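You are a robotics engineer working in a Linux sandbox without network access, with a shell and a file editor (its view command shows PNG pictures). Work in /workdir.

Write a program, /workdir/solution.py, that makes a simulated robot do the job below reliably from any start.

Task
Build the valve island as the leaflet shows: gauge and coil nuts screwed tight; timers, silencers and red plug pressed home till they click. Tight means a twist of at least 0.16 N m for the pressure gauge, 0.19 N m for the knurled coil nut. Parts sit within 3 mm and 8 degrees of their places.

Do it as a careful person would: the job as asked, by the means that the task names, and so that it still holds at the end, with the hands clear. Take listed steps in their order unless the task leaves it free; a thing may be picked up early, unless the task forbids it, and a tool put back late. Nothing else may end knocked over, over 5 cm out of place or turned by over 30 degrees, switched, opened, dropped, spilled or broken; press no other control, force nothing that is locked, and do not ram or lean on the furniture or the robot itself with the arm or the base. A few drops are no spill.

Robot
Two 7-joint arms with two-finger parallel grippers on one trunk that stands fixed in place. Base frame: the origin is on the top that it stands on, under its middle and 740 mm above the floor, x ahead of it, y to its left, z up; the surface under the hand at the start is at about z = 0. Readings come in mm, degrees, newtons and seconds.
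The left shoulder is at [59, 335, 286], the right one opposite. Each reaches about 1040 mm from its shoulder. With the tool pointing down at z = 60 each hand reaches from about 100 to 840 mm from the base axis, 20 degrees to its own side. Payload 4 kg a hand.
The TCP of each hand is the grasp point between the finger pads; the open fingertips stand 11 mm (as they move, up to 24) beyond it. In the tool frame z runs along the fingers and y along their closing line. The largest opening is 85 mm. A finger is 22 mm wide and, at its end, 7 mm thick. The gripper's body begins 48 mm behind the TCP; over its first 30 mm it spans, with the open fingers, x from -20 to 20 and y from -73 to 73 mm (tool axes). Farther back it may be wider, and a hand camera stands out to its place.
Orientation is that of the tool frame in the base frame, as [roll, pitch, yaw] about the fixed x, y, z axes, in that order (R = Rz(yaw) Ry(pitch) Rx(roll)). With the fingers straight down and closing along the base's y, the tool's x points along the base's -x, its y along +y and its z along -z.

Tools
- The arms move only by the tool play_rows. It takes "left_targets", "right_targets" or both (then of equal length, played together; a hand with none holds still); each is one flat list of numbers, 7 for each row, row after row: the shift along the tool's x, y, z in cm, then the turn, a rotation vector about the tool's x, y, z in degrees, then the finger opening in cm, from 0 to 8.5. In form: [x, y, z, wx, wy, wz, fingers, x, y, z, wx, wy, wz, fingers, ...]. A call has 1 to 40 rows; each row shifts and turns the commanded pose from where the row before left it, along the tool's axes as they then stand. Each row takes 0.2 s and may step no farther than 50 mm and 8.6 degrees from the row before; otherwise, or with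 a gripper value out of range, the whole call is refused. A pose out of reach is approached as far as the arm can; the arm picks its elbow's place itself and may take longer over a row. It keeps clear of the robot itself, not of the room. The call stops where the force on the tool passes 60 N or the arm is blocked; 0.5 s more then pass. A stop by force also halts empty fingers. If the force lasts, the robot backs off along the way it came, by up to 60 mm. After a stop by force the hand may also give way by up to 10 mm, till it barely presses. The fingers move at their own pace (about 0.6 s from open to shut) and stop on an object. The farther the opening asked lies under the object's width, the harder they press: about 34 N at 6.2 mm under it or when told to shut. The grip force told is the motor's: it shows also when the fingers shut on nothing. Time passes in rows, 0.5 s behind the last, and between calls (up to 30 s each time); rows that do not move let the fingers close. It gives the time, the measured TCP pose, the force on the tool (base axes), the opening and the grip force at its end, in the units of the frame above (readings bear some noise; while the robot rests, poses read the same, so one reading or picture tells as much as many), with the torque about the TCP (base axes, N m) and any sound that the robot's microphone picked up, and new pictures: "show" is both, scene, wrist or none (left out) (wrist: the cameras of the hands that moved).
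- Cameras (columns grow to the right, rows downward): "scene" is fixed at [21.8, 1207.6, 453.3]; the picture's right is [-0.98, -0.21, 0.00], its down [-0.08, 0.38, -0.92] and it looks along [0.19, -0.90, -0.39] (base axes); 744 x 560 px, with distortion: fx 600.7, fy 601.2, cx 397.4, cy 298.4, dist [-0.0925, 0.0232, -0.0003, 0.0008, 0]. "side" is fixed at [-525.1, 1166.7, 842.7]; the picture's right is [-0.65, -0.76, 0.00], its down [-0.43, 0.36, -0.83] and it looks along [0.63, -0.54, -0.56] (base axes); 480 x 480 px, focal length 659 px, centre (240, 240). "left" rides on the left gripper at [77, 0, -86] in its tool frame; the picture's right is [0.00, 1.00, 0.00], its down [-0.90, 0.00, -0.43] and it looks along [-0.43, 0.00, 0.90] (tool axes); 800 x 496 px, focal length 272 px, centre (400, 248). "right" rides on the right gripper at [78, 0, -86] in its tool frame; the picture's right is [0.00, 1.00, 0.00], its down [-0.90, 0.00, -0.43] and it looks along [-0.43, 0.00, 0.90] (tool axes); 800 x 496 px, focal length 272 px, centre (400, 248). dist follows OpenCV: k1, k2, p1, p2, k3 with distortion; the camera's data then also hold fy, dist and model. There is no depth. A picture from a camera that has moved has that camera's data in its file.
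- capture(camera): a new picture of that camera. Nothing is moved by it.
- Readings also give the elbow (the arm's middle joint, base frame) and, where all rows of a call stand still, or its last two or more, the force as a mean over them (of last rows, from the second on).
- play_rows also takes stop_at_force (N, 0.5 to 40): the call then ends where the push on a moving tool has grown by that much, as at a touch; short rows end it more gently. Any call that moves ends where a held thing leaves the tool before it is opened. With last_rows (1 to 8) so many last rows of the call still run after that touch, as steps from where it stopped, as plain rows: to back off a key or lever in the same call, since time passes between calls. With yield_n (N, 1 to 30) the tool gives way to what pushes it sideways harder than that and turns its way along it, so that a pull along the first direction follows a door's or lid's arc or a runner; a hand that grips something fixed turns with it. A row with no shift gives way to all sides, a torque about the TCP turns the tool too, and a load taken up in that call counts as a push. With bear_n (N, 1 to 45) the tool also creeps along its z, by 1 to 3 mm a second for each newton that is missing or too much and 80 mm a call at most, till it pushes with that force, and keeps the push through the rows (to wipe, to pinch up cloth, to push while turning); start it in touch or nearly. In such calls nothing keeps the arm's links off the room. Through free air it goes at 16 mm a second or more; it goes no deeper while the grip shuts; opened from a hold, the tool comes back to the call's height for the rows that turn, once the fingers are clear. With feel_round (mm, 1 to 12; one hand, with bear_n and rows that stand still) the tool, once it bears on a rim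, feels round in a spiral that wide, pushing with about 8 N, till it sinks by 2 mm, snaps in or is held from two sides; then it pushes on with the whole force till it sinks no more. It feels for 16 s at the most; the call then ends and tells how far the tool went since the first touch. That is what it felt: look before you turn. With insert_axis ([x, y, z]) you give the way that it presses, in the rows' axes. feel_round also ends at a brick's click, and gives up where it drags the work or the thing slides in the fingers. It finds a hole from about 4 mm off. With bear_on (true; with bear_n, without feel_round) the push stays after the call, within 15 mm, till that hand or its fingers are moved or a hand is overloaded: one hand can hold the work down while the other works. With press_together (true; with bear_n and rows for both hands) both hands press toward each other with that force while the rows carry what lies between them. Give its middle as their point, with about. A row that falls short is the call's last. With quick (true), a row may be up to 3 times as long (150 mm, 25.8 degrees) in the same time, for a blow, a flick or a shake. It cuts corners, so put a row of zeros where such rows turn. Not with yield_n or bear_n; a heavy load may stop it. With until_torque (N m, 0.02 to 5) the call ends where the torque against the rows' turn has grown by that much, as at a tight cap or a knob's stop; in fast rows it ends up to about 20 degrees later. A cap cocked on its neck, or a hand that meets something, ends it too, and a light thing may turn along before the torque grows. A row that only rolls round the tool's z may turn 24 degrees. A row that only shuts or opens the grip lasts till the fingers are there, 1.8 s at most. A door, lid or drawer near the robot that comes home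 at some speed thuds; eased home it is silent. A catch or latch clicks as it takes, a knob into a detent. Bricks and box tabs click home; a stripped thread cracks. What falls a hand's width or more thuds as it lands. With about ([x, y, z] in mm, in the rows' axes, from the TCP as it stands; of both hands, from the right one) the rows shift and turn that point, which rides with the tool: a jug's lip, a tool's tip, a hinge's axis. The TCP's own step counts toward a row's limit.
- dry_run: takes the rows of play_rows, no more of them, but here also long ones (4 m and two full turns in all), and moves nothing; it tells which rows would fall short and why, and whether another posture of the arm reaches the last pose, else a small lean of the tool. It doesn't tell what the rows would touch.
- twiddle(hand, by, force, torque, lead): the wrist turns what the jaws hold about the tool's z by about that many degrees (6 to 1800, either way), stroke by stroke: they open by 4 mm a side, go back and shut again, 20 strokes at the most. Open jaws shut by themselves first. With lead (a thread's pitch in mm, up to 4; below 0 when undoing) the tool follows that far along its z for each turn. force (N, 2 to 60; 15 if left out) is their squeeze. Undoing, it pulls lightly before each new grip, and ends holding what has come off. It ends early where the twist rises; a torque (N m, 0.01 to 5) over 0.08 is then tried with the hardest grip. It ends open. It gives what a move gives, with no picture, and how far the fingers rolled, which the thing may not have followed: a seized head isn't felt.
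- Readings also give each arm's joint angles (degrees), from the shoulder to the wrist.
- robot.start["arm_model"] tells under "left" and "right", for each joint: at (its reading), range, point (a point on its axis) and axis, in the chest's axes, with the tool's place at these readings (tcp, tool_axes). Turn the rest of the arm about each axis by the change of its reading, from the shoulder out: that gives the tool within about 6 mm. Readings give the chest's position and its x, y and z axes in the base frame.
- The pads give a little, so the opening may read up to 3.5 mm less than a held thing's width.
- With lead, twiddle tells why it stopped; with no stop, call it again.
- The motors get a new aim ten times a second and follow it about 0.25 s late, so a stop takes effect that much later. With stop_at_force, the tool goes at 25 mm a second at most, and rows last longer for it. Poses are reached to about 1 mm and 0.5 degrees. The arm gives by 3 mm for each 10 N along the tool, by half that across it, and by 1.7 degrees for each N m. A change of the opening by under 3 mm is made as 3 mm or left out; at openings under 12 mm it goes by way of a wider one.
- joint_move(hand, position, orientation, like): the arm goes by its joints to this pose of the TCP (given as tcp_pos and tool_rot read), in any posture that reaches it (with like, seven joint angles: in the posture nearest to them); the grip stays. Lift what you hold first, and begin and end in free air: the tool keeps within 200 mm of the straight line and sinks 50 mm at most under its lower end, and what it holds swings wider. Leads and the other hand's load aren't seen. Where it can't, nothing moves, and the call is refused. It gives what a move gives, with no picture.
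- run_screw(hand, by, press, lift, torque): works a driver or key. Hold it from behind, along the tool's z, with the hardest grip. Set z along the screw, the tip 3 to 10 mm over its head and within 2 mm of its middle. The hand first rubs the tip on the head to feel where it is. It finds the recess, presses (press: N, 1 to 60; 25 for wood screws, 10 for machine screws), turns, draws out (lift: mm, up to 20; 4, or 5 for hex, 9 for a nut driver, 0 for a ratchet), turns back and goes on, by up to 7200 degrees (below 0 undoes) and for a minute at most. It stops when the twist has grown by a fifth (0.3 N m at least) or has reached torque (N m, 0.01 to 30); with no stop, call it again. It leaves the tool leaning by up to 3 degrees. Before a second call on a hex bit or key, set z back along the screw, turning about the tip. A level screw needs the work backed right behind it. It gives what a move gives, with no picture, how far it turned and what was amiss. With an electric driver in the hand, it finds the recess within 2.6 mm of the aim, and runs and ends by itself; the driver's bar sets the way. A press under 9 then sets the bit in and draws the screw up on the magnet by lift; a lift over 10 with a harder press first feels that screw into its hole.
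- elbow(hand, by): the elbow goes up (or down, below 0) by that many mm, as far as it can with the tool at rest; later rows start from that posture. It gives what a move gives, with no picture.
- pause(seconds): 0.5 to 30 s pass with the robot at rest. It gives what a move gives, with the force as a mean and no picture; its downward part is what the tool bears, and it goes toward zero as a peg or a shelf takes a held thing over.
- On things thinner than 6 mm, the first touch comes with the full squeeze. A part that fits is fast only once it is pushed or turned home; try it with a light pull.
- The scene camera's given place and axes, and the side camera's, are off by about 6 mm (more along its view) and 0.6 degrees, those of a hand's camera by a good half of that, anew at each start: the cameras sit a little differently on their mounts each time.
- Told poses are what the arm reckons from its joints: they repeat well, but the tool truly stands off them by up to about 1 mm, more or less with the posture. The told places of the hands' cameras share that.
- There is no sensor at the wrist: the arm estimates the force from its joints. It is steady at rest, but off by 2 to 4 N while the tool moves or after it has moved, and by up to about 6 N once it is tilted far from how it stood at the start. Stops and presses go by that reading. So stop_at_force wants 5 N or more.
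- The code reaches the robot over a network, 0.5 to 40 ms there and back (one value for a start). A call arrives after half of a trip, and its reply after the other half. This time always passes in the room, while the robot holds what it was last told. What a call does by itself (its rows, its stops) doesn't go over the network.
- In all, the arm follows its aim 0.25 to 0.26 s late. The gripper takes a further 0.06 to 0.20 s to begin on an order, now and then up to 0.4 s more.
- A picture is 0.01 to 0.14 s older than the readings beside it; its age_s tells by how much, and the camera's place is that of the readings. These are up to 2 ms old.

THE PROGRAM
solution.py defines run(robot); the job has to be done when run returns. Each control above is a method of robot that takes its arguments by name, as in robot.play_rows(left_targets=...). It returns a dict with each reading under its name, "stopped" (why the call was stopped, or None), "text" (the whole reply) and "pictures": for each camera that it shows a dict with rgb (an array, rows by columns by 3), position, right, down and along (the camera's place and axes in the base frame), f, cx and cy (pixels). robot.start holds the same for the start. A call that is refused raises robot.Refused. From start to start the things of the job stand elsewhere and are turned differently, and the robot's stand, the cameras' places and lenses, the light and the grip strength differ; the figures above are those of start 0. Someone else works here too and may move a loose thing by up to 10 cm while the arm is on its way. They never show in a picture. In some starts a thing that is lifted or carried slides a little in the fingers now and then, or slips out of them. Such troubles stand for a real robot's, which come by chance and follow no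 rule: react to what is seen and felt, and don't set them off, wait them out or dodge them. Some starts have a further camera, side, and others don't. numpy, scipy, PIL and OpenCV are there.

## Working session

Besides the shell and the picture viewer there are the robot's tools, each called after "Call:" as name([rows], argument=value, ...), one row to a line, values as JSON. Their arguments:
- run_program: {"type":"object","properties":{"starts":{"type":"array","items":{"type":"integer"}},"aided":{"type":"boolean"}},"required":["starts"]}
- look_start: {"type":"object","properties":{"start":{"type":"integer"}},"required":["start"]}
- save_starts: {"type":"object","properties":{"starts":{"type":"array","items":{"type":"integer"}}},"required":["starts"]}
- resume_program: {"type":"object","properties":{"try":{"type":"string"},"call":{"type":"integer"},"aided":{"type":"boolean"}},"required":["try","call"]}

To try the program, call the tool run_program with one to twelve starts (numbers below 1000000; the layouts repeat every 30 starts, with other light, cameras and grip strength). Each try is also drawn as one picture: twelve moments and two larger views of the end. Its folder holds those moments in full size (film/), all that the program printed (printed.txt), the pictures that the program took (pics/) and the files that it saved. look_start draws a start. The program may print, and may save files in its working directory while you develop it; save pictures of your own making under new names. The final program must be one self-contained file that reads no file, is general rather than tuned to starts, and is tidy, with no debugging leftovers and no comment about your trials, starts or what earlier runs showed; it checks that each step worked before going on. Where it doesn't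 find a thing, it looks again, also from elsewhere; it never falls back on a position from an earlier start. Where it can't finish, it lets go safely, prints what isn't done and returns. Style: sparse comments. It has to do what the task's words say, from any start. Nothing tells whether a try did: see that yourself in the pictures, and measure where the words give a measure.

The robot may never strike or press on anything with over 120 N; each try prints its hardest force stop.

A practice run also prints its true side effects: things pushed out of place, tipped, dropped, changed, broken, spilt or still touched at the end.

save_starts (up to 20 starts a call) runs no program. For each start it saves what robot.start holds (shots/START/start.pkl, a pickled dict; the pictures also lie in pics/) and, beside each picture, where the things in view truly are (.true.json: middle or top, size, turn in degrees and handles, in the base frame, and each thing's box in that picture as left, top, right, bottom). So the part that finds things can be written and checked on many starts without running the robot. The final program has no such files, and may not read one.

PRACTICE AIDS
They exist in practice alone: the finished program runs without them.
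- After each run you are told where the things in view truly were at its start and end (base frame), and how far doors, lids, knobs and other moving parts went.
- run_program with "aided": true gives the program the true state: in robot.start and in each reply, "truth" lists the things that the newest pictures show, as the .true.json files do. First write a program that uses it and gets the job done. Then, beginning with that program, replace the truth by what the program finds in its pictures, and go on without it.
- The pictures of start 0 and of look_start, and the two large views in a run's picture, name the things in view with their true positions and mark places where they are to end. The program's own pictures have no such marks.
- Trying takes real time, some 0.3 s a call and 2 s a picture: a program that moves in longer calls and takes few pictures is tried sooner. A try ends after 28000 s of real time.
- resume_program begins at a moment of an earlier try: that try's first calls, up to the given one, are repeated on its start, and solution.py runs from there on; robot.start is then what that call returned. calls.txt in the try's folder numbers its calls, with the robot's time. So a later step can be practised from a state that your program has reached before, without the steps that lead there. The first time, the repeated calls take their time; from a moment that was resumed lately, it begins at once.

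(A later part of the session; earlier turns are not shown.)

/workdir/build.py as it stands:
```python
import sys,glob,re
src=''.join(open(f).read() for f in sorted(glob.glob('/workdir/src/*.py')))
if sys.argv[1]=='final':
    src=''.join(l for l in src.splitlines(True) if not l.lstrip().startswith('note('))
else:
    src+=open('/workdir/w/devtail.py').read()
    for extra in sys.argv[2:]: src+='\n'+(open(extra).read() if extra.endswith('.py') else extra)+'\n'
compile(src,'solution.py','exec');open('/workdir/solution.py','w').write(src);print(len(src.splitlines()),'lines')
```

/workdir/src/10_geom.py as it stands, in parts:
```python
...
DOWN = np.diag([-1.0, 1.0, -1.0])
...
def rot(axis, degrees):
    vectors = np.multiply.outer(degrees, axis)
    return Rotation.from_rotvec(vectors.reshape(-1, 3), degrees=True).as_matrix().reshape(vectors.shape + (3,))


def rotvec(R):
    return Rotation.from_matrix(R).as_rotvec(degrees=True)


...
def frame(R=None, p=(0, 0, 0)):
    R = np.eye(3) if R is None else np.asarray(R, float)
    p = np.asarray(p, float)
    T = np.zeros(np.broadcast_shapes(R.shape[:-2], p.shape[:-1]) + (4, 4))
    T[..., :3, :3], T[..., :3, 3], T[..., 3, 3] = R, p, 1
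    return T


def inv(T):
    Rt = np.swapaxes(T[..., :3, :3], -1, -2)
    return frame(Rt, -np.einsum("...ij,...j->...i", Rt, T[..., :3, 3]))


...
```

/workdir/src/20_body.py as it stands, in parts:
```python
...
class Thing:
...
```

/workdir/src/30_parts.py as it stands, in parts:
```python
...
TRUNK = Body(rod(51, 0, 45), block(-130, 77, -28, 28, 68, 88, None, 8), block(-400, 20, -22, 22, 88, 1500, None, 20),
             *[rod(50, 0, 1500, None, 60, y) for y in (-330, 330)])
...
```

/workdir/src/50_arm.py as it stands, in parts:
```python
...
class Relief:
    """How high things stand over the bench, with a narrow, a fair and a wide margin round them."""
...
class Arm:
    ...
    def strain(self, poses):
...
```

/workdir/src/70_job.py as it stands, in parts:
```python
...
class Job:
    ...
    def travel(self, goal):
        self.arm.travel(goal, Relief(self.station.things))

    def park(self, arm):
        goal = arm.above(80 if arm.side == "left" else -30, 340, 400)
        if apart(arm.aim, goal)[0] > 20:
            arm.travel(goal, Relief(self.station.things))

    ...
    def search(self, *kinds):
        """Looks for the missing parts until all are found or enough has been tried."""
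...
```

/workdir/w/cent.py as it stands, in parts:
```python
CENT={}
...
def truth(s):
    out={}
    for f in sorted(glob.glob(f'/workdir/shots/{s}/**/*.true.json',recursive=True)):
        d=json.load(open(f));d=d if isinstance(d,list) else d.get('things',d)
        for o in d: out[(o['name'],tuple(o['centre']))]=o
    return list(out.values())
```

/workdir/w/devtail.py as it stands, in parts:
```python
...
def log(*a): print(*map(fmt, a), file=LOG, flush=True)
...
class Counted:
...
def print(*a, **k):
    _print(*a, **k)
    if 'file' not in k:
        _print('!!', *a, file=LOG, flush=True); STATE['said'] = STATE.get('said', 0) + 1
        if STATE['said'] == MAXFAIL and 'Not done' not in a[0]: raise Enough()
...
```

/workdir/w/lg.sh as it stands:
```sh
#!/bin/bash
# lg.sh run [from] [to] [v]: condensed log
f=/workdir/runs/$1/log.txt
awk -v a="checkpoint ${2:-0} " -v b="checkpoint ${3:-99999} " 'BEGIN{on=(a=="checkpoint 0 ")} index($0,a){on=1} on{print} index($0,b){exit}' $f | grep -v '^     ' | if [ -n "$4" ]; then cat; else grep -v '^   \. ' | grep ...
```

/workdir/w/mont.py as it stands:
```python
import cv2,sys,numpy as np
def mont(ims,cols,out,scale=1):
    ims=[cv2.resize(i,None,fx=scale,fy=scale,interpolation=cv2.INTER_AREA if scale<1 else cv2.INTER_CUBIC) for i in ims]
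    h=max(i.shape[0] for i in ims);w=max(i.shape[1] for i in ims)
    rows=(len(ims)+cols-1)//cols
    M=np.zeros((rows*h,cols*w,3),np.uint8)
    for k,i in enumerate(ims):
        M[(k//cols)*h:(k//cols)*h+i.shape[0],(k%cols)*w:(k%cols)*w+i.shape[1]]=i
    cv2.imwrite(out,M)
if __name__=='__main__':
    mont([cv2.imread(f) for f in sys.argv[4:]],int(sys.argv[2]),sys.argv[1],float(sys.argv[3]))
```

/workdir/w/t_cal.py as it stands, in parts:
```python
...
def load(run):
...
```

```bash
cd /workdir && W=230 bash w/lg.sh 015_start2 | grep -v "^stroke" | grep -v "^found" | tail -110 | cut -c1-210
```

```text
   truth in hand [0.79,1.07,2.17] -121.00 0
in hand [-0.94,0.03,-0.45] [-0.05,-0.12,0.01] 17.21 [-0.08,0.07,-1.49] [-0.08,0.25,0.03] 18.91 
local base [-0.07,-0.45,-0.44] 0.53
enter [0.74,0.32,0.98]
enter [-1.12,-1.08,-3.01]
let go at 5.33 False
local base [0.81,-0.11,-0.16] 0.63
height coil nut [-0.13,0.09,-0.05] 0.15 0.40
== checkpoint 182 fitted 6 cpu 22
pick left coil nut [113.47,504.39,6.26] cost 25.20 <[115.3, 511.2, 28.7] z[-0.06, -0.25, -0.97] x[0.25, 0.93, -0.26]> [74.0,33.0,140.0,-1.0,22.0,-0.0] 25 10
confirm coil nut [-0.03,-0.97,-0.08] 0.25 0.53
put True <[302.3, 620.8, 68.3] z[-0.0, -0.0, 1.0] x[1.0, -0.0, 0.0]> cost 21.42 <[296.9, 626.2, 98.3] z[0.18, -0.18, -0.97] x[-0.68, 0.69, -0.26]> [63.0,30.0,114.0,-21.0,43.0,-55.0]
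   truth in hand [-1.53,0.91,1.44] -61.00 1
in hand [0.6,-0.01,-0.87] [0.02,0.45,-0.01] 17.16 [0.69,0.0,-0.98] [0.06,0.72,-0.02] 17.24 
local base [0.47,-0.17,-0.1] 0.47
enter [-0.14,-0.42,-2.03]
let go at 6.12 False
local base [0.28,0.49,-0.2] 0.65
height coil nut [-0.19,0.11,-0.53] 0.06 0.39
== checkpoint 223 fitted 7 cpu 23
pick left timer [187.0,689.03,15.11] cost 6.90 <[187.2, 689.0, 30.7] z[-0.01, 0.0, -1.0] x[-0.32, 0.95, 0.0]> [70.0,36.0,119.0,1.0,25.0,-40.0] 27 10
confirm timer [-0.13,-0.32,-0.04] 0.52 0.66
put True <[270.3, 620.9, 52.3] z[-0.0, -0.0, 1.0] x[1.0, -0.0, 0.0]> cost 5.66 <[270.1, 620.9, 82.6] z[0.0, 0.0, -1.0] x[-1.0, 0.0, -0.0]> [54.0,27.0,121.0,-0.0,32.0,-126.0]
   truth in hand [-0.99,0.2,0.33] 91.00 0
in hand [1.19,-0.07,-0.24] [-0.17,0.06,-0.04] 20.80 [1.47,-0.1,-0.8] [-0.13,-0.16,-0.07] 20.41 
local base [0.45,0.04,-0.47] 0.61
enter [-0.62,0.28,-0.67]
let go at 0.32 True
local base [0.57,0.03,-0.3] 0.58
height timer [-0.47,0.25,0.18] 0.33 0.66
== checkpoint 240 fitted 8 cpu 23
pick left timer [384.7,540.99,15.4] cost 8.32 <[384.6, 541.0, 31.0] z[0.01, -0.0, -1.0] x[0.09, 1.0, -0.0]> [33.0,36.0,118.0,-1.0,25.0,-50.0] 27 10
confirm timer [0.52,-0.32,-0.26] 0.26 0.62
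put True <[270.0, 508.9, 52.3] z[-0.0, -0.0, 1.0] x[1.0, -0.0, 0.0]> cost 5.66 <[269.3, 508.9, 82.8] z[0.0, 0.0, -1.0] x[-1.0, 0.0, -0.0]> [41.0,21.0,136.0,0.0,24.0,-139.0]
   truth in hand [-0.87,0.05,0.76] -90.00 1
in hand [0.12,0.09,0.08] [0.25,0.75,-0.11] 16.98 [-0.02,0.07,0.32] [0.28,0.9,-0.16] 17.01 
local base [0.63,-0.16,-0.52] 0.59
enter [0.41,0.58,0.07]
let go at -0.43 True
local base [0.83,0.01,-0.14] 0.59
height timer [-0.24,0.34,0.58] 0.22 0.62
== checkpoint 257 fitted 9 cpu 24
pick left timer [217.82,396.31,15.21] cost 53.94 <[223.5, 391.6, 29.0] z[-0.39, 0.32, -0.86] x[0.65, -0.57, -0.5]> [-8.0,40.0,137.0,29.0,33.0,4.0] 27 10
confirm timer [-0.57,0.17,-0.34] 0.51 0.63
put False <[385.0, 524.6, 0.3] z[0.0, 0.0, 1.0] x[0.87, 0.5, 0.0]> cost 50.23 <[388.7, 518.2, 29.0] z[-0.25, 0.43, -0.87] x[0.43, -0.75, -0.5]> [8.0,44.0,114.0,43.0,43.0,30.0]
   truth in hand [0.44,-0.38,-3.36] -60.00 0
in hand [1.62,-0.02,-0.64] [-0.01,0.19,-0.0] 8.74 [0.26,-0.18,5.74] [-0.04,2.88,-0.0] 11.90 
== checkpoint 272 fitted 9 cpu 26
pick left timer [384.98,524.15,15.45] cost 8.36 <[385.0, 524.1, 31.1] z[-0.0, 0.0, -1.0] x[0.86, 0.5, -0.0]> [31.0,36.0,119.0,1.0,25.0,-0.0] 27 10
confirm timer [-0.78,0.54,-0.22] 0.38 0.63
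put True <[270.1, 564.9, 52.3] z[-0.0, -0.0, 1.0] x[1.0, -0.0, 0.0]> cost 7.98 <[269.8, 564.9, 83.3] z[0.0, 0.0, -1.0] x[1.0, -0.0, 0.0]> [48.0,24.0,129.0,-0.0,28.0,48.0]
   truth in hand [0.76,0.39,-0.23] -90.00 1
in hand [1.31,-0.15,-0.24] [-0.15,1.53,0.1] 18.24 [-0.58,-0.11,1.36] [-0.23,0.63,0.09] 14.70 
local base [-0.23,0.12,-0.28] 0.57
enter [1.19,0.53,0.0]
let go at 0.41 True
local base [-0.17,0.1,-0.23] 0.56
height timer [-0.03,-0.04,-0.31] 0.67 0.65
== checkpoint 289 fitted 10 cpu 26
pick left silencer [411.5,446.88,7.84] cost 53.16 <[420.6, 452.7, 27.2] z[-0.0, -0.0, -1.0] x[0.84, 0.54, -0.01]> [19.0,37.0,119.0,-0.0,25.0,-13.0] 15.40 10
confirm silencer [1.48,0.85,0.06] 0.13 0.49
put False <[447.4, 578.4, 8.1] z[-0.5, 0.87, 0.0] x[0.0, -0.0, 1.0]> cost 52.59 <[429.8, 608.8, 27.8] z[-0.0, 0.0, -1.0] x[-0.5, 0.87, 0.0]> [37.0,43.0,103.0,0.0,35.0,-83.0]
   truth in hand [0.76,-0.49,-0.51] -33.00 89
in hand [-1.8,-0.0,1.65] [-0.0,3.16,-0.01] 15.71 [-5.51,-0.01,1.67] [-0.01,-9.44,-0.04] 13.31 
== checkpoint 304 fitted 10 cpu 27
pick left silencer [434.86,599.15,8.21] cost 14.81 <[424.1, 617.7, 28.1] z[0.35, -0.61, -0.71] x[0.36, -0.61, 0.71]> [62.0,59.0,86.0,-40.0,68.0,148.0] 15.40 10
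confirm silencer [1.08,2.47,0.05] 0.49 0.50
put True <[217.4, 638.1, 21.6] z[-0.0, -0.0, 1.0] x[1.0, -0.0, 0.0]> cost 7.47 <[197.2, 638.1, 67.2] z[0.71, -0.0, -0.71] x[-0.71, 0.0, -0.71]> [105.0,42.0,131.0,-69.0,47.0,-9.0]
   truth in hand [-0.12,-0.2,-0.86] -166.00 2
in hand [0.47,0.42,-0.4] [-0.17,1.06,0.18] 13.05 [0.99,0.46,1.81] [-0.16,20.39,0.22] 10.38 
local base [0.65,0.02,-0.38] 0.47
enter [-0.04,0.38,-8.35]
let go at -3.73 True
local base [0.86,0.17,-0.09] 0.49
height silencer [-0.09,-0.12,0.67] 0.03 0.46
== checkpoint 322 fitted 11 cpu 28
pick left silencer [335.29,784.01,8.11] cost 71.62 <[336.9, 791.7, 24.1] z[0.0, 0.0, -1.0] x[0.2, 0.98, 0.0]> [59.0,49.0,87.0,0.0,44.0,-19.0] 49 5
confirm silencer [0.62,-0.07,0.01] 0.23 0.43
put False <[455.7, 386.6, 8.1] z[-0.87, -0.5, 0.0] x[0.0, 0.0, 1.0]> cost 53.50 <[430.5, 381.6, 24.8] z[0.0, 0.0, -1.0] x[-0.5, 0.87, 0.0]> [8.0,37.0,120.0,0.0,23.0,-112.0]
   truth in hand [-0.57,0.96,0.05] -37.00 90
in hand [0.61,0.25,-0.51] [-0.05,0.0,0.06] 22.98 [0.47,0.25,-0.32] [0.01,-20.0,-0.02] 22.65 
== checkpoint 337 fitted 11 cpu 29
pick right silencer [434.97,374.51,8.23] cost 30.27 <[416.6, 363.7, 28.2] z[0.6, 0.36, -0.71] x[-0.62, -0.35, -0.7]> [74.0,65.0,69.0,-72.0,30.0,-77.0] 15.40 10
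!! Not done: 1 of 2, silencer.
!! Not done: 1 of 1, red plug.
Traceback (most recent call last):
  File "solution.py", line 1533, in run
    try: _run(Counted(robot))
  File "solution.py", line 1467, in run
    job.build()
    ~~~~~~~~~^^
  File "solution.py", line 1446, in build
    if not self.persist(partial(self.advance, kind), lambda: not len(station.free_seats(kind)), 9 + 4 * len(kind.seats)):
  File "solution.py", line 1434, in persist
    step()
    ~~~~^^
  File "solution.py", line 1409, in advance
    goal, seated = self.carry(self.fetch(kind))
  File "solution.py", line 1230, in fetch
    self.use(grip.arm)
    ~~~~~~~~^^^^^^^^^^
  File "solution.py", line 1080, in use
    self.calibrate()
    ~~~~~~~~~~~~~~^^
  File "solution.py", line 1120, in calibrate
    views = self.look_from(poses[spread_out(np.hstack([(poses @ camera.mount)[:, :3, 3], 100 * poses[:, :3, 0]]), 6 if first else 4)])
  File "solution.py", line 901, in spread_out
    chosen = [length(points - points.mean(0)).argmax()]
ValueError: attempt to get argmax of an empty sequence
```

```bash
cd /workdir && cat w/t_plan.py w/allplan.sh w/cent.py w/ed.py; ls shots/13/pics; python - <<'E'
exec(open('/workdir/w/load.py').read())
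for s in (13,1):
    print(s,CENT[s])
    for o in truth(s): print('  ',o)
E
```

```text
exec(open('/workdir/w/load.py').read())
import os
NAME={'pressure gauge':GAUGE,'black solenoid coil':COIL,'knurled coil nut':NUT,'yellow cycle timer':TIMER,'bronze silencer':SILENCER,'red blanking plug':PLUG}
def true_parts(T,flip=0):
    out=[]
    for o in T:
        k=NAME.get(o['name'])
        if not k: continue
        c=np.array(o['centre'])
        if o['tilt']>150: R=rot(X,180)
        elif o['tilt']>40: R=rot(Z,o['yaw']+180*flip)@rot(Y,o['tilt'] if o['tilt']>95 else 90)@rot(Z,180)
        else: R=rot(Z,o['yaw']+90)
        T=frame(R,c-R@k.body.middle)
        low=apply(T,k.body.corners.reshape(-1,3))[:,2].min()
        out.append(Thing(k.body,shifted(T,-low*Z),k))
    return out
def dbg(arm,goal,rel):
    for e in (arm.aim,goal):
        ps=shifted(e,np.outer([0,20,45,75,110,160,220],Z));print('   ',arm.side,fmt(e),arm.joints(e).round(),rel.clear(ps,arm.cloud,True).astype(int),arm.joints(ps)[:,2].round(),arm.part is not None)
class R:
    def __init__(s,st): s.start=pickle.load(open(f'/workdir/shots/{st}/start.pkl','rb'))
if __name__=='__main__':
  for st in [int(a) for a in sys.argv[3:]] or range(30):
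    if len(os.environ.get('WIDE','')): LOWEST[:]=-170,-25,25,-181,0,-181;HIGHEST[:]=170,115,143.5,181,112,181
    VERBOSE=int(sys.argv[1]);t=time.time()
    rb=R(st);arms=[Arm(rb,s) for s in ('left','right')]
    base=frame(p=[*CENT[st],0]);loose=true_parts(truth(st),int(sys.argv[2]))
    fixed=[Thing(TRUNK,frame())]+[Thing(b,base) for b in (MANIFOLD,RACK,SURROUNDINGS)]
    busy=arms[0] if CENT[st][1]>400 else arms[1];out=[]
    for a,b in zip(arms,(80,-30)): a.aim=a.above(b,340,400)
    for k in ORDER:
        seats=list(base@k.seats);s=''
        for it in range(9):
            parts=[p for p in loose if p.kind is k]
            if not parts: break
            P=Planner(parts,np.array(seats),base,arms,fixed+loose)
            try:
                G=P.pick(busy);arm,part,tool=G[1:4];busy=arm
                rel=Relief([x for x in fixed+loose if x is not part]);c1=effort(arm,tool[None],G.width,rel,G.play)[0]
                arm.opening=G.width+G.play
                r1=arm.path(shifted(tool,HOVER*Z),P.relief)
                if not r1: dbg(arm,shifted(tool,HOVER*Z),P.relief)
                loose.remove(part);arm.aim=tool;arm.grasp=inv(part.pose)@tool;arm.width=G.width;arm.part=part
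                P=Planner([part],np.array(seats),base,arms,fixed+loose)
                pose,seat=P.put(arm,G.fitting)
                c2=effort(arm,shifted(pose@arm.grasp,k.short*Z*seat)[None],arm.width,P.relief)[0]
                r2=arm.path(shifted(pose@arm.grasp,(k.entry+15)*Z),P.relief)
                if not r2: dbg(arm,shifted(pose@arm.grasp,(k.entry+15)*Z),P.relief)
                arm.aim=shifted(pose@arm.grasp,HOVER*Z);arm.part=None
                s+=' %s%s%d/%d%s'%(arm.side[0],'' if seat else '*' if G.play>5 else '^',c1,c2,'' if r1 and r2 else '!')
                part.pose=pose
                if seat: fixed.append(part);seats=[x for x in seats if length(x[:3,3]-pose[:3,3])>1]
                else: loose.append(part)
            except Setback as e: s+=' FAIL';break
        out.append(s)
    print(st,len(truth(st)),'|'.join(out),'%.0fs'%(time.time()-t),flush=True)
export OMP_NUM_THREADS=1 OPENBLAS_NUM_THREADS=1
python w/t_plan.py 0 ${1:-0} $(seq 0 14) > w/p0.txt 2>&1 &
python w/t_plan.py 0 ${1:-0} $(seq 15 29) > w/p1.txt 2>&1; wait; cat w/p0.txt w/p1.txt
CENT={}
for ss,c in (((0,12,15),(210,515)),((2,7,9,10,11,14,16,18,20,21,24,26,29),(260,565)),((27,),(160,565)),((4,6,13,17,28),(210,215)),((3,5,8,19,25),(260,165)),((1,22,),(260,215)),((23,),(260,165))):
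    for s in ss: CENT[s]=c
import json,glob
def truth(s):
    out={}
    for f in sorted(glob.glob(f'/workdir/shots/{s}/**/*.true.json',recursive=True)):
        d=json.load(open(f));d=d if isinstance(d,list) else d.get('things',d)
        for o in d: out[(o['name'],tuple(o['centre']))]=o
    return list(out.values())
def sub(f,a,b,n=1):
    f='/workdir/'+(f if '/' in f else __import__('glob').glob('/workdir/src/%s*'%f)[0][9:])
    s=open(f).read(); assert s.count(a)>=1,(f,a); assert n==0 or s.count(a)==n,(f,a,s.count(a)); open(f,'w').write(s.replace(a,b))
000_left.json
000_left.png
000_left.true.json
000_right.json
000_right.png
000_right.true.json
000_scene.json
000_scene.png
000_scene.true.json
000_side.json
000_side.png
000_side.true.json
13 (210, 215)
   {'name': 'black solenoid coil', 'centre': [393.0, 192.0, 18.0], 'size': [30.0, 62.0, 36.0], 'yaw': 11.0, 'tilt': 0, 'foot_top_z': [0.0, 36.0], 'box': [321, 270, 358, 306]}
   {'name': 'black solenoid coil', 'centre': [241.0, -12.0, 18.0], 'size': [30.0, 62.0, 36.0], 'yaw': -147.0, 'tilt': 0, 'foot_top_z': [0.0, 36.0], 'box': [351, 395, 397, 428]}
   {'name': 'black solenoid coil', 'centre': [408.0, 390.0, 18.0], 'size': [30.0, 62.0, 36.0], 'yaw': 28.0, 'tilt': 0, 'foot_top_z': [0.0, 36.0], 'box': [257, 217, 290, 246]}
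   {'name': 'bronze silencer', 'centre': [169.0, 340.0, 8.0], 'size': [16.0, 16.0, 50.0], 'yaw': -41.0, 'tilt': 90, 'foot_top_z': [0.0, 16.0], 'box': [184, 301, 212, 310]}
   {'name': 'bronze silencer', 'centre': [138.0, 302.0, 8.0], 'size': [16.0, 16.0, 50.0], 'yaw': 86.0, 'tilt': 90, 'foot_top_z': [0.0, 16.0], 'box': [187, 315, 207, 336]}
   {'name': 'red blanking plug', 'centre': [174.0, 94.0, 7.0], 'size': [14.0, 14.0, 32.0], 'yaw': 175.0, 'tilt': 90, 'foot_top_z': [-1.0, 15.0], 'box': [285, 382, 302, 400]}
   {'name': 'pressure gauge', 'centre': [119.0, 119.0, 19.0], 'size': [40.0, 40.0, 37.0], 'yaw': -48.0, 'tilt': 0, 'foot_top_z': [0.0, 37.0], 'box': [246, 380, 272, 409]}
   {'name': 'knurled coil nut', 'centre': [84.0, 200.0, 7.0], 'size': [25.0, 25.0, 14.0], 'yaw': 93.0, 'tilt': 0, 'foot_top_z': [0.0, 14.0]}
   {'name': 'yellow cycle timer', 'centre': [288.0, 112.0, 15.0], 'size': [27.0, 27.0, 30.0], 'yaw': 63.0, 'tilt': 0, 'foot_top_z': [0.0, 30.0], 'box': [324, 332, 345, 358]}
   {'name': 'knurled coil nut', 'centre': [398.0, 111.0, 7.0], 'size': [25.0, 25.0, 14.0], 'yaw': -55.0, 'tilt': 0, 'foot_top_z': [0.0, 14.0], 'box': [368, 308, 382, 322]}
   {'name': 'yellow cycle timer', 'centre': [395.0, 5.0, 15.0], 'size': [27.0, 27.0, 30.0], 'yaw': 67.0, 'tilt': 0, 'foot_top_z': [0.0, 30.0], 'box': [411, 337, 436, 363]}
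   {'name': 'knurled coil nut', 'centre': [287.0, 252.0, 7.0], 'size': [25.0, 25.0, 14.0], 'yaw': 156.0, 'tilt': 0, 'foot_top_z': [0.0, 14.0], 'box': [272, 294, 284, 305]}
   {'name': 'yellow cycle timer', 'centre': [57.0, 90.0, 15.0], 'size': [27.0, 27.0, 30.0], 'yaw': -80.0, 'tilt': 0, 'foot_top_z': [0.0, 30.0], 'box': [237, 420, 253, 444]}
   {'name': 'brass thumb nut', 'centre': [342.0, -100.0, 7.0], 'size': [28.0, 28.0, 14.0], 'yaw': 180.0, 'tilt': 0, 'foot_top_z': [0.0, 14.0], 'box': [449, 403, 469, 422]}
   {'name': 'leaflet', 'centre': [564.0, 215.0, 133.0], 'size': [420.0, 193.0, 265.0], 'yaw': -90.0, 'tilt': 0, 'foot_top_z': [0.0, 265.0], 'box': [282, 86, 480, 332]}
   {'name': 'brass anvil', 'centre': [281.0, -115.0, 8.0], 'size': [36.0, 36.0, 16.0], 'yaw': -90.0, 'tilt': 0, 'foot_top_z': [0.0, 16.0], 'box': [431, 430, 458, 457]}
1 (260, 215)
   {'name': 'black solenoid coil', 'centre': [109.0, 98.0, 18.0], 'size': [30.0, 62.0, 36.0], 'yaw': 115.0, 'tilt': 0, 'foot_top_z': [0.0, 36.0], 'box': [226, 341, 257, 379]}
   {'name': 'black solenoid coil', 'centre': [438.0, 30.0, 18.0], 'size': [30.0, 62.0, 36.0], 'yaw': 177.0, 'tilt': 0, 'foot_top_z': [0.0, 36.0], 'box': [379, 284, 415, 318]}
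   {'name': 'black solenoid coil', 'centre': [449.0, 136.0, 18.0], 'size': [30.0, 62.0, 36.0], 'yaw': -104.0, 'tilt': 0, 'foot_top_z': [0.0, 36.0], 'box': [347, 247, 382, 275]}
   {'name': 'bronze silencer', 'centre': [176.0, 344.0, 8.0], 'size': [16.0, 16.0, 50.0], 'yaw': -68.0, 'tilt': 90, 'foot_top_z': [0.0, 16.0], 'box': [193, 251, 214, 265]}
   {'name': 'bronze silencer', 'centre': [148.0, 216.0, 8.0], 'size': [16.0, 16.0, 50.0], 'yaw': 5.0, 'tilt': 90, 'foot_top_z': [0.0, 16.0], 'box': [214, 296, 236, 313]}
   {'name': 'red blanking plug', 'centre': [336.0, 220.0, 7.0], 'size': [14.0, 14.0, 32.0], 'yaw': -124.0, 'tilt': 90, 'foot_top_z': [0.0, 14.0], 'box': [293, 255, 300, 264]}
   {'name': 'pressure gauge', 'centre': [281.0, 447.0, 20.0], 'size': [40.0, 40.0, 37.0], 'yaw': 179.0, 'tilt': 90, 'foot_top_z': [-8.0, 47.0], 'box': [207, 194, 226, 212]}
   {'name': 'knurled coil nut', 'centre': [178.0, -87.0, 7.0], 'size': [25.0, 25.0, 14.0], 'yaw': 107.0, 'tilt': 0, 'foot_top_z': [0.0, 14.0], 'box': [329, 415, 345, 431]}
   {'name': 'yellow cycle timer', 'centre': [368.0, 150.0, 15.0], 'size': [27.0, 27.0, 30.0], 'yaw': 57.0, 'tilt': 0, 'foot_top_z': [0.0, 30.0], 'box': [322, 266, 339, 285]}
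   {'name': 'knurled coil nut', 'centre': [325.0, 74.0, 7.0], 'size': [25.0, 25.0, 14.0], 'yaw': 92.0, 'tilt': 0, 'foot_top_z': [0.0, 14.0], 'box': [332, 306, 346, 319]}
   {'name': 'yellow cycle timer', 'centre': [212.0, 77.0, 15.0], 'size': [27.0, 27.0, 30.0], 'yaw': -4.0, 'tilt': 0, 'foot_top_z': [0.0, 30.0], 'box': [283, 327, 304, 351]}
   {'name': 'knurled coil nut', 'centre': [267.0, 30.0, 7.0], 'size': [25.0, 25.0, 14.0], 'yaw': 166.0, 'tilt': 0, 'foot_top_z': [0.0, 14.0], 'box': [324, 337, 338, 351]}
   {'name': 'yellow cycle timer', 'centre': [409.0, 296.0, 15.0], 'size': [27.0, 27.0, 30.0], 'yaw': -26.0, 'tilt': 0, 'foot_top_z': [0.0, 30.0], 'box': [294, 214, 309, 233]}
   {'name': 'brass thumb nut', 'centre': [392.0, -100.0, 7.0], 'size': [28.0, 28.0, 14.0], 'yaw': 180.0, 'tilt': 0, 'foot_top_z': [0.0, 14.0], 'box': [421, 355, 438, 371]}
   {'name': 'brass anvil', 'centre': [331.0, -115.0, 8.0], 'size': [36.0, 36.0, 16.0], 'yaw': -90.0, 'tilt': 0, 'foot_top_z': [0.0, 16.0], 'box': [401, 376, 424, 399]}
   {'name': 'blue riser', 'centre': [270.0, -132.0, 32.0], 'size': [24.0, 24.0, 63.0], 'yaw': -90.0, 'tilt': 0, 'foot_top_z': [0.0, 63.0], 'box': [387, 400, 407, 423]}
```

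```bash
cd /workdir && time bash w/allplan.sh; python - <<'E'
import cv2,numpy as np
a=cv2.imread('/workdir/shots/13/pics/000_scene.png')[150:450,100:450];b=cv2.imread('/workdir/shots/1/pics/000_scene.png')[120:420,130:480]
cv2.imwrite('/workdir/w/o.png',cv2.resize(np.hstack([a,b]),None,fx=2.1,fy=2.1,interpolation=cv2.INTER_CUBIC))
E
```

```text
0 16  l0/5| l2/6 l11/9 l^0/0 l0/11| l0/10 l0/10 l0/11| l3/20 l13/17 r*0/0 l0/9| l^0/0 l2/11 l^1/0 l3/13| l^2/0 l2/21 10s
1 16  r^1/0 l5/8| l0/6 l2/9 r0/8| r0/10 r0/10 r0/10| r0/5 r0/5 r0/14| r14/13 r*0/0 r5/7| FAIL 7s
2 16  l0/3| l0/6 l0/6 l3/20| l0/10 l0/10 l1/10| l0/5 l1/5 l*2/2 l0/7| l*0/0 l5/7 l^3/0 r5/8| l16/18 5s
3 16  r1/2| r1/6 r4/6 l*0/0 l0/10| l0/10 l0/10 l0/10| r0/5 r3/13 r15/8| r3/13 r*1/0 r5/7| r^12/0 r5/18 7s
4 16  r3/2| r0/6 r0/6 r13/9| r0/10 r1/10 r5/10| r0/5 r0/5 r4/15| r*12/2 r2/14 r^15/0 l5/10| l*0/0 r5/28 6s
5 16  r1/3| r0/6 r0/6 r2/9| r0/10 r0/10 r0/10| r0/5 r0/5 r1/7| l6/9 l^7/0 l7/7| r3/25 4s
6 16  r0/2| r0/6 r4/6 r20/18| r0/10 r0/10 r0/10| r0/5 r2/5 r6/8| r*3/0 r2/14 r^3/0 l6/10| l^1/0 r5/28 6s
7 16  l^1/0 l6/8| l0/6 l0/6 l2/20| l4/10 l4/12 l8/13| l1/5 l0/13 l0/15| l9/8 l*0/0 r5/8| l*0/0 l5/18 6s
8 16  r1/3| r1/6 r0/9 r4/9| r0/10 r0/10 r0/10| r0/5 r0/5 r*3/0 r0/7| l*6/2 l6/7 l^5/0 l7/7| l*0/0 r5/18 8s
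9 16  l3/3| l0/6 l0/6 l5/11| l0/10 l0/10 l5/10| l0/11 l8/20 l*6/5 l0/7| l15/4 l^9/0 l2/13| l*0/0 l5/18 5s
10 16  l0/3| l0/6 l3/6 l*12/2 l0/9| l0/10 l0/10 l3/12| l1/5 l1/5 l4/15| l6/13 l^6/0 l2/13| l*0/0 l5/18 5s
11 16  l0/3| l2/6 l3/6 l4/20| l0/10 l3/10 l3/10| l0/5 l2/13 l*8/0 l0/7| l6/8 l*0/0 l2/13| l^7/0 l5/18 5s
12 16  l*5/7 l7/8| l0/6 l0/9 l*2/2 l0/11| l1/10 l5/12 r11/14| l0/5 l5/8 l4/14| l*17/0 l5/7 l^7/4 l3/13| l*4/0 l2/21 8s
13 16  r0/2| r0/6 r0/6 l3/14| l0/10 l4/13 l14/10| l0/8 l1/14 l5/22| r^15/0 r5/13 FAIL| r^5/0 r5/28 5s
14 16  l^0/0 l12/4| l0/6 l0/6 l6/14| l0/10 l6/10 l2/12| l2/13 l2/20 l*16/5 l0/7| l5/8 l10/10| l^3/0 l2/21 8s
15 16  l0/5| l0/6 l10/9 l*0/0 l0/11| l0/10 l2/12 l9/13| l0/12 l1/13 l^0/0 l0/9| l*3/0 l5/7 l^5/0 r5/8| l13/16 9s
16 16  l0/3| l0/6 l0/6 l1/9| l0/10 l4/10 l11/10| l0/5 l2/13 l*5/5 l0/7| l13/13 l*5/0 l2/13| l*0/0 l5/18 5s
17 16  r^4/0 l12/4| l0/8 r0/6 r10/9| r0/10 r3/10 r11/10| r1/5 r^2/0 r0/5 r^1/0 r0/7| r*0/0 r6/13 l^6/0 l6/10| l*3/0 r5/28 19s
18 16  l0/3| l0/6 l0/6 l0/9| l0/10 l2/10 l^15/0 l0/10| l0/11 l3/13 r*2/0 l1/7| l*4/0 l5/7 l^5/0 r5/8| l6/18 7s
19 16  r0/2| r0/6 r0/6 l3/10| l0/10 l0/10 l15/12| l0/5 r0/5 r5/14| r6/14 r^4/0 l5/7| l^5/0 r5/18 5s
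20 16  l0/3| l0/6 l0/6 l0/9| l0/10 l0/10 l0/10| l0/11 l1/13 l^8/4 l0/7| l5/8 l*2/2 l2/13| l2/22 5s
21 16  l0/3| l0/6 l0/6 l^0/0 l0/9| l1/10 l6/10 l6/10| l0/5 l0/5 l0/15| l2/13 l5/13| l^6/0 l2/22 5s
22 16  r0/2| r0/6 r1/6 r9/9| r0/10 r0/10 r0/10| r0/5 r0/5 r0/14| l2/11 l^0/0 r5/7| r^6/1 r5/25 4s
23 16  r1/2| r0/6 l0/8 l*7/0 l0/10| l0/10 l0/10 l1/10| l0/5 l0/6 l1/14| l6/11 r^19/0 r5/7| r^4/0 r5/18 7s
24 16  l1/3| l0/6 l0/6 l3/9| l0/10 l2/12 l14/10| l0/5 l3/5 l5/15| l15/11 l*0/0 l2/13| l5/22 2s
25 16  r6/5| r0/6 r0/6 r1/9| r0/10 r0/10 r5/14| r0/5 r8/5 r*0/0 r0/7| r*8/2 r5/7 r^5/0 l5/7| r3/25 7s
26 16  l0/3| l1/6 l3/6 l3/14| l0/10 l0/10 l0/10| l0/5 l0/11 l*2/2 l0/7| l*0/0 l6/8 l^5/0 r5/8| r*8/5 l2/22 5s
27 16  l0/3| l0/6 l*2/3 l0/9 l^5/1 l0/11| l1/10 l2/12 l6/12| l0/5 l1/7 l0/14| l*0/0 l2/11 l*0/0 l2/13| l^5/0 l2/21 5s
28 16  r^0/0 r10/6| r0/6 r^0/0 r0/6 r^4/4 r0/9| r0/10 r0/10 r2/10| r0/5 r2/5 r14/8| r15/14 r^14/1 l5/10| l^0/0 r5/28 16s
29 16  l4/3| l0/6 l0/10 l5/8| l0/10 l0/10 l5/10| l0/5 l2/5 l*2/2 l0/7| r8/8 l^3/0 l5/8| l*0/0 l5/18 4s
real	1m44.595s
user	3m9.500s
sys	0m6.901s
```

View /workdir/w/o.png

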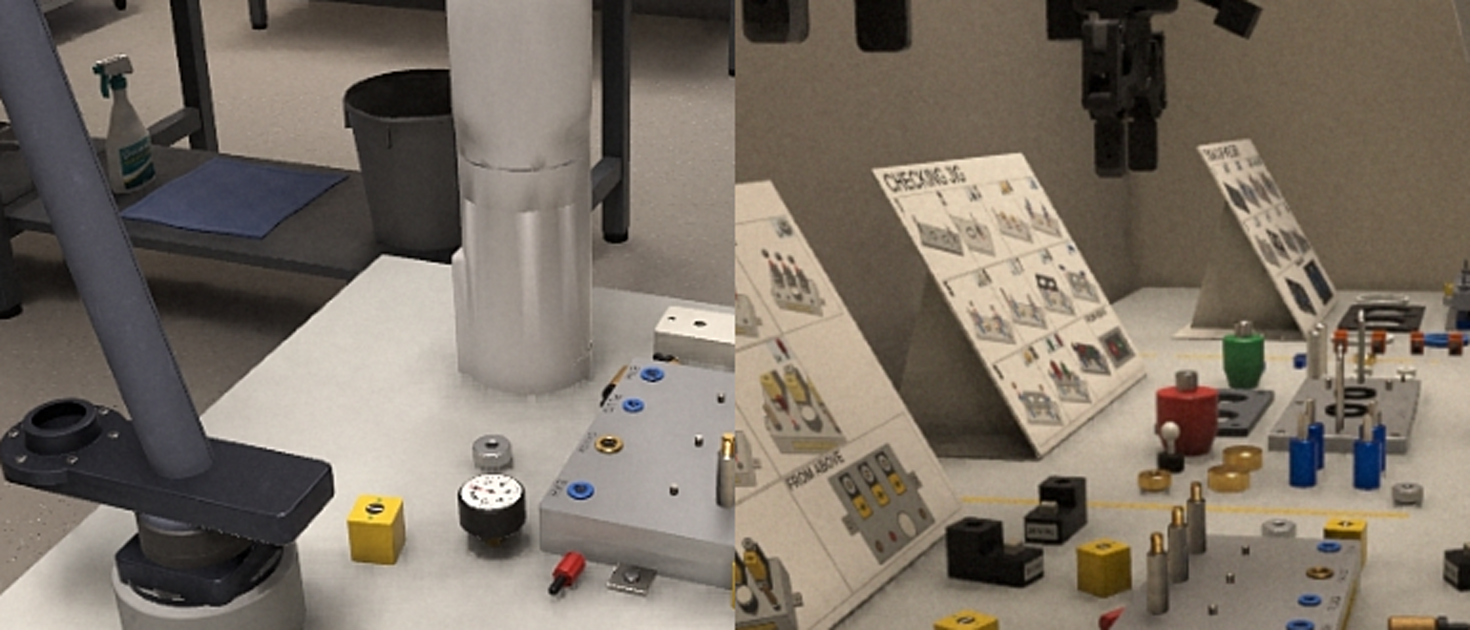

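```bash
cd /workdir && cat > w/x_dry.py <<'E'
def rows_for(arm, poses):
    some=np.array(poses); steps = inv(np.array([arm.aim, *some[:-1]])) @ some
    return np.column_stack([steps[:, :3, 3] / 10, rotvec(steps[:, :3, :3]), np.full(len(some), arm.opening / 10)]).round(5).ravel().tolist()
def dry(arm, poses, tag):
    r=arm.robot.dry_run(**{arm.side+'_targets':rows_for(arm,poses)})
    log('DRY',tag,'|',r['text'].replace('\n',' / ')[:700], list(r))
def run(robot):
    job=Job(Counted(robot)); STATE['job']=job; STATE['cpu']=0
    L,R=job.arms; job.park(L); col=np.array([60,330,0.])
    R.opening=25
    for ang in (-90,-45,0):
      out=rot(Z,ang)@X
      for name,camdir in (('cam away',ang),('cam side',ang+90 if ang>-60 else ang+90)):
        for tilt in (0,20):
          Rm=rot(np.cross(Z,out),tilt)@rot(Z,camdir+180)@DOWN
          A=frame(Rm,col+out*200+140*Z)
          try: R.travel(A,Relief([Thing(TRUNK,frame())]))
          except Setback as e: log('no',ang,name,tilt); continue
          P=[frame(Rm,col+out*d+30*Z) for d in range(200,45,-5)]
          dry(R,P,'%d %s tilt %d'%(ang,name,tilt))
E
python build.py dev w/x_dry.py
```

```text
1557 lines
```

Call:
run_program(starts=[13], aided=true)

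```text
start 13: the program ran to its end; ended at 26 s after 17 calls; force stops 0; side effects: none; picture: runs/016_start13/film.png
truly, at the start (base frame, mm): black solenoid coil middle [393.0, 192.0, 18.0], turned 11.0 degrees; black solenoid coil middle [241.0, -12.0, 18.0], turned -147.0 degrees; black solenoid coil middle [408.0, 390.0, 18.0], turned 28.0 degrees; bronze silencer middle [169.0, 340.0, 8.0], turned -41.0 degrees; bronze silencer middle [138.0, 302.0, 8.0], turned 86.0 degrees; red blanking plug middle [174.0, 94.0, 7.0], turned 175.0 degrees; pressure gauge middle [119.0, 119.0, 19.0], turned -48.0 degrees; knurled coil nut middle [84.0, 200.0, 7.0], turned 93.0 degrees; yellow cycle timer middle [288.0, 112.0, 15.0], turned 63.0 degrees; knurled coil nut middle [398.0, 111.0, 7.0], turned -55.0 degrees; yellow cycle timer middle [395.0, 5.0, 15.0], turned 67.0 degrees; knurled coil nut middle [287.0, 252.0, 7.0], turned 156.0 degrees; yellow cycle timer middle [57.0, 90.0, 15.0], turned -80.0 degrees; brass thumb nut middle [342.0, -100.0, 7.0], turned 180.0 degrees; leaflet middle [564.0, 215.0, 133.0], turned -90.0 degrees; brass anvil middle [281.0, -115.0, 8.0], turned -90.0 degrees
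truly, at the end (base frame, mm): black solenoid coil middle [393.0, 192.0, 18.0], turned 11.0 degrees; black solenoid coil middle [241.0, -12.0, 18.0], turned -147.0 degrees; black solenoid coil middle [408.0, 390.0, 18.0], turned 28.0 degrees; bronze silencer middle [169.0, 340.0, 8.0], turned -41.0 degrees; bronze silencer middle [138.0, 302.0, 8.0], turned 86.0 degrees; red blanking plug middle [174.0, 94.0, 7.0], turned 175.0 degrees; pressure gauge middle [119.0, 119.0, 19.0], turned -48.0 degrees; knurled coil nut middle [84.0, 200.0, 7.0], turned 93.0 degrees; yellow cycle timer middle [288.0, 112.0, 15.0], turned 63.0 degrees; knurled coil nut middle [398.0, 111.0, 7.0], turned -55.0 degrees; yellow cycle timer middle [395.0, 5.0, 15.0], turned 67.0 degrees; knurled coil nut middle [287.0, 252.0, 7.0], turned 156.0 degrees; yellow cycle timer middle [57.0, 90.0, 15.0], turned -80.0 degrees; leaflet middle [564.0, 215.0, 133.0], turned -90.0 degrees
```

```bash
cd /workdir && cut -c1-700 runs/016_start13/log.txt
```

```text
   . 1 t3 l n13 [118.6,664.5,400.0] e [-0.5,-0.3,0.0] 0.4 F [3.6,1.3,1.5] Tz -0.01 w 85.20 q [-55,3,27,87,-2,91,2]
   . 2 t6 r n12 [59.3,129.5,140.4] e [-0.7,-0.5,0.4] 0.5 F [0.2,-0.3,0.7] Tz 0.00 w 24.90 q [73,34,-26,97,18,53,164]
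DRY -90 cam away tilt 0 | right hand would fall short: row 21, 22, 23, 24, 25, 26, 27, 28, 29, 30, 31 (row 21: the arm would meet the robot's body; short by 5.0 mm and 0.0 degrees; no clear posture reaches the last pose from here) ['stopped', 'text', 'right hand would fall short', 'truth', 'pictures']
no -90 cam away 20
   . 4 t14 r n35 [59.7,130.3,140.2] e [-0.3,0.3,0.2] 0.1 F [-0.2,-2.2,-0.8] Tz 0.02 w 24.90 q [119,36,46,99,-30,57,-62]
DRY -90 cam side tilt 0 | right hand would fall short: row 19, 20, 21, 22, 23, 24, 25, 26, 27, 28, 29, 30, 31 (row 19: the arm would meet the robot's body; short by 7.0 mm and 0.0 degrees; no clear posture reaches the last pose from here) ['stopped', 'text', 'right hand would fall short', 'truth', 'pictures']
no -90 cam side 20
   . 6 t16 r n6 [201.6,189.1,140.3] e [0.2,0.5,0.3] 0.1 F [0.5,-3.4,1.7] Tz 0.14 w 24.90 q [103,48,54,83,-40,70,-89]
DRY -45 cam away tilt 0 | right hand would fall short: row 20, 21, 22, 23, 24, 25, 26, 27, 28, 29, 30, 31 (row 20: the arm would meet the robot's body; short by 8.0 mm and 0.0 degrees; no clear posture reaches the last pose from here) ['stopped', 'text', 'right hand would fall short', 'truth', 'pictures']
   . 8 t17 r n3 [200.7,189.3,140.1] e [-0.7,0.7,0.1] 0.3 F [1.3,0.0,0.5] Tz -0.07 w 24.90 q [91,42,45,93,-56,64,-70]
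DRY -45 cam away tilt 20 | right hand would fall short: row 27, 28, 29, 30, 31 (row 27: the arm would meet the robot's body; short by 7.0 mm and 0.0 degrees; no clear posture reaches the last pose from here) ['stopped', 'text', 'right hand would fall short', 'truth', 'pictures']
   . 10 t20 r n12 [201.5,189.2,139.5] e [0.1,0.6,-0.5] 0.2 F [-1.3,-0.1,1.2] Tz 0.02 w 24.90 q [94,42,35,82,-26,63,-10]
DRY -45 cam side tilt 0 | right hand would fall short: row 18, 19, 20, 21, 22, 23, 24, 25, 26, 27, 28, 29, 30, 31 (row 18: the arm would meet the robot's body; short by 7.0 mm and 0.0 degrees; no clear posture reaches the last pose from here) ['stopped', 'text', 'right hand would fall short', 'truth', 'pictures']
   . 12 t21 r n3 [200.8,189.0,140.2] e [-0.6,0.4,0.2] 0.3 F [-1.1,-0.9,-3.5] Tz -0.08 w 24.90 q [78,37,23,93,-42,55,11]
DRY -45 cam side tilt 20 | right hand would fall short: row 23, 24, 25, 26, 27, 28, 29, 30, 31 (row 23: the arm would meet the robot's body; short by 4.0 mm and 0.0 degrees; no clear posture reaches the last pose from here) ['stopped', 'text', 'right hand would fall short', 'truth', 'pictures']
   . 14 t23 r n7 [259.1,331.4,140.7] e [-0.9,1.4,0.7] 0.3 F [-2.6,0.6,0.8] Tz -0.04 w 24.90 q [82,66,41,32,-37,90,-62]
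DRY 0 cam away tilt 0 | right hand would fall short: row 19, 20, 21, 22, 23, 24, 25, 26, 27, 28, 29, 30, 31 (row 19: the arm would meet the other arm; short by 3.0 mm and 0.0 degrees; no clear posture reaches the last pose from here) ['stopped', 'text', 'right hand would fall short', 'truth', 'pictures']
no 0 cam away 20
   . 16 t26 r n12 [259.0,330.5,140.3] e [-1.0,0.5,0.3] 0.5 F [-0.1,-0.3,1.0] Tz 0.05 w 24.90 q [80,64,29,32,-26,88,25]
DRY 0 cam side tilt 0 | right hand would fall short: row 17, 18, 19, 20, 21, 22, 23, 24, 25, 26, 27, 28, 29, 30, 31 (row 17: the arm would meet the robot's body; short by 5.0 mm and 0.0 degrees; no clear posture reaches the last pose from here) ['stopped', 'text', 'right hand would fall short', 'truth', 'pictures']
no 0 cam side 20
```

```bash
cd /workdir && cat > w/x_dry.py <<'E'
def rows_for(arm, poses):
    some=np.array(poses); steps = inv(np.array([arm.aim, *some[:-1]])) @ some
    return np.column_stack([steps[:, :3, 3] / 10, rotvec(steps[:, :3, :3]), np.full(len(some), arm.opening / 10)]).round(5).ravel().tolist()
import re
def dry(arm, poses, tag, ds):
    r=arm.robot.dry_run(**{arm.side+'_targets':rows_for(arm,poses)})
    m=re.search(r'\(row (\d+): (.*?); short by ([\d.]+)',r['text'])
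    log('DRY',arm.side,tag,'|',m and ('limit %.0f'%(ds[int(m[1])-1]+float(m[3])),m[2]) or r['text'][:100])
def sweep(job,A,col,angs,opens=(25,)):
    for ang in angs:
      out=rot(Z,ang)@X
      for name,camdir in (('away',ang),('side+',ang+90),('side-',ang-90),('toward',ang+180)):
        for tilt in (0,20,40):
          Rm=rot(np.cross(Z,out),tilt)@rot(Z,camdir+180)@DOWN
          S=frame(Rm,col+out*210+140*Z)
          if A.strain(S)>20 or A.strain(frame(Rm,col+out*110+30*Z))>20: continue
          try: A.travel(S,Relief([Thing(TRUNK,frame())]))
          except Setback as e: log('no',ang,name,tilt); continue
          ds=list(range(210,35,-5))
          for A.opening in opens: dry(A,[frame(Rm,col+out*d+30*Z) for d in ds],'%s ang %d %s tilt %d open %d'%(col,ang,name,tilt,A.opening),ds)
          A.opening=25
def run(robot):
    job=Job(Counted(robot)); STATE['job']=job; STATE['cpu']=0
    L,R=job.arms; job.park(L); R.opening=25
    sweep(job,R,np.zeros(3),(0,30,60,90))
    sweep(job,R,np.array([60,330,0.]),(-45,),(0,50,85))
    job.park(R); L.opening=25
    sweep(job,L,np.array([60,330,0.]),(-20,20,60))
    sweep(job,L,np.zeros(3),(0,45))
E
python build.py dev w/x_dry.py
```

```text
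1566 lines
```

Call:
run_program(starts=[13], aided=true)

```text
start 13: the program ran to its end; ended at 210 s after 151 calls; force stops 0; side effects: none; picture: runs/017_start13/film.png
truly, at the start (base frame, mm): black solenoid coil middle [393.0, 192.0, 18.0], turned 11.0 degrees; black solenoid coil middle [241.0, -12.0, 18.0], turned -147.0 degrees; black solenoid coil middle [408.0, 390.0, 18.0], turned 28.0 degrees; bronze silencer middle [169.0, 340.0, 8.0], turned -41.0 degrees; bronze silencer middle [138.0, 302.0, 8.0], turned 86.0 degrees; red blanking plug middle [174.0, 94.0, 7.0], turned 175.0 degrees; pressure gauge middle [119.0, 119.0, 19.0], turned -48.0 degrees; knurled coil nut middle [84.0, 200.0, 7.0], turned 93.0 degrees; yellow cycle timer middle [288.0, 112.0, 15.0], turned 63.0 degrees; knurled coil nut middle [398.0, 111.0, 7.0], turned -55.0 degrees; yellow cycle timer middle [395.0, 5.0, 15.0], turned 67.0 degrees; knurled coil nut middle [287.0, 252.0, 7.0], turned 156.0 degrees; yellow cycle timer middle [57.0, 90.0, 15.0], turned -80.0 degrees; brass thumb nut middle [342.0, -100.0, 7.0], turned 180.0 degrees; leaflet middle [564.0, 215.0, 133.0], turned -90.0 degrees; brass anvil middle [281.0, -115.0, 8.0], turned -90.0 degrees
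truly, at the end (base frame, mm): black solenoid coil middle [393.0, 192.0, 18.0], turned 11.0 degrees; black solenoid coil middle [241.0, -12.0, 18.0], turned -147.0 degrees; black solenoid coil middle [408.0, 390.0, 18.0], turned 28.0 degrees; bronze silencer middle [169.0, 340.0, 8.0], turned -41.0 degrees; bronze silencer middle [138.0, 302.0, 8.0], turned 86.0 degrees; red blanking plug middle [174.0, 94.0, 7.0], turned 175.0 degrees; pressure gauge middle [119.0, 119.0, 19.0], turned -48.0 degrees; yellow cycle timer middle [288.0, 112.0, 15.0], turned 63.0 degrees; knurled coil nut middle [398.0, 111.0, 7.0], turned -55.0 degrees; yellow cycle timer middle [395.0, 5.0, 15.0], turned 67.0 degrees; knurled coil nut middle [287.0, 252.0, 7.0], turned 156.0 degrees; yellow cycle timer middle [57.0, 90.0, 15.0], turned -80.0 degrees; blue riser middle [220.0, -132.0, 32.0], turned -90.0 degrees; blue riser middle [165.0, -132.0, 32.0], turned -90.0 degrees; brass anvil middle [281.0, -115.0, 8.0], turned -90.0 degrees; brass thumb nut middle [342.0, -100.0, 7.0], turned 180.0 degrees
```

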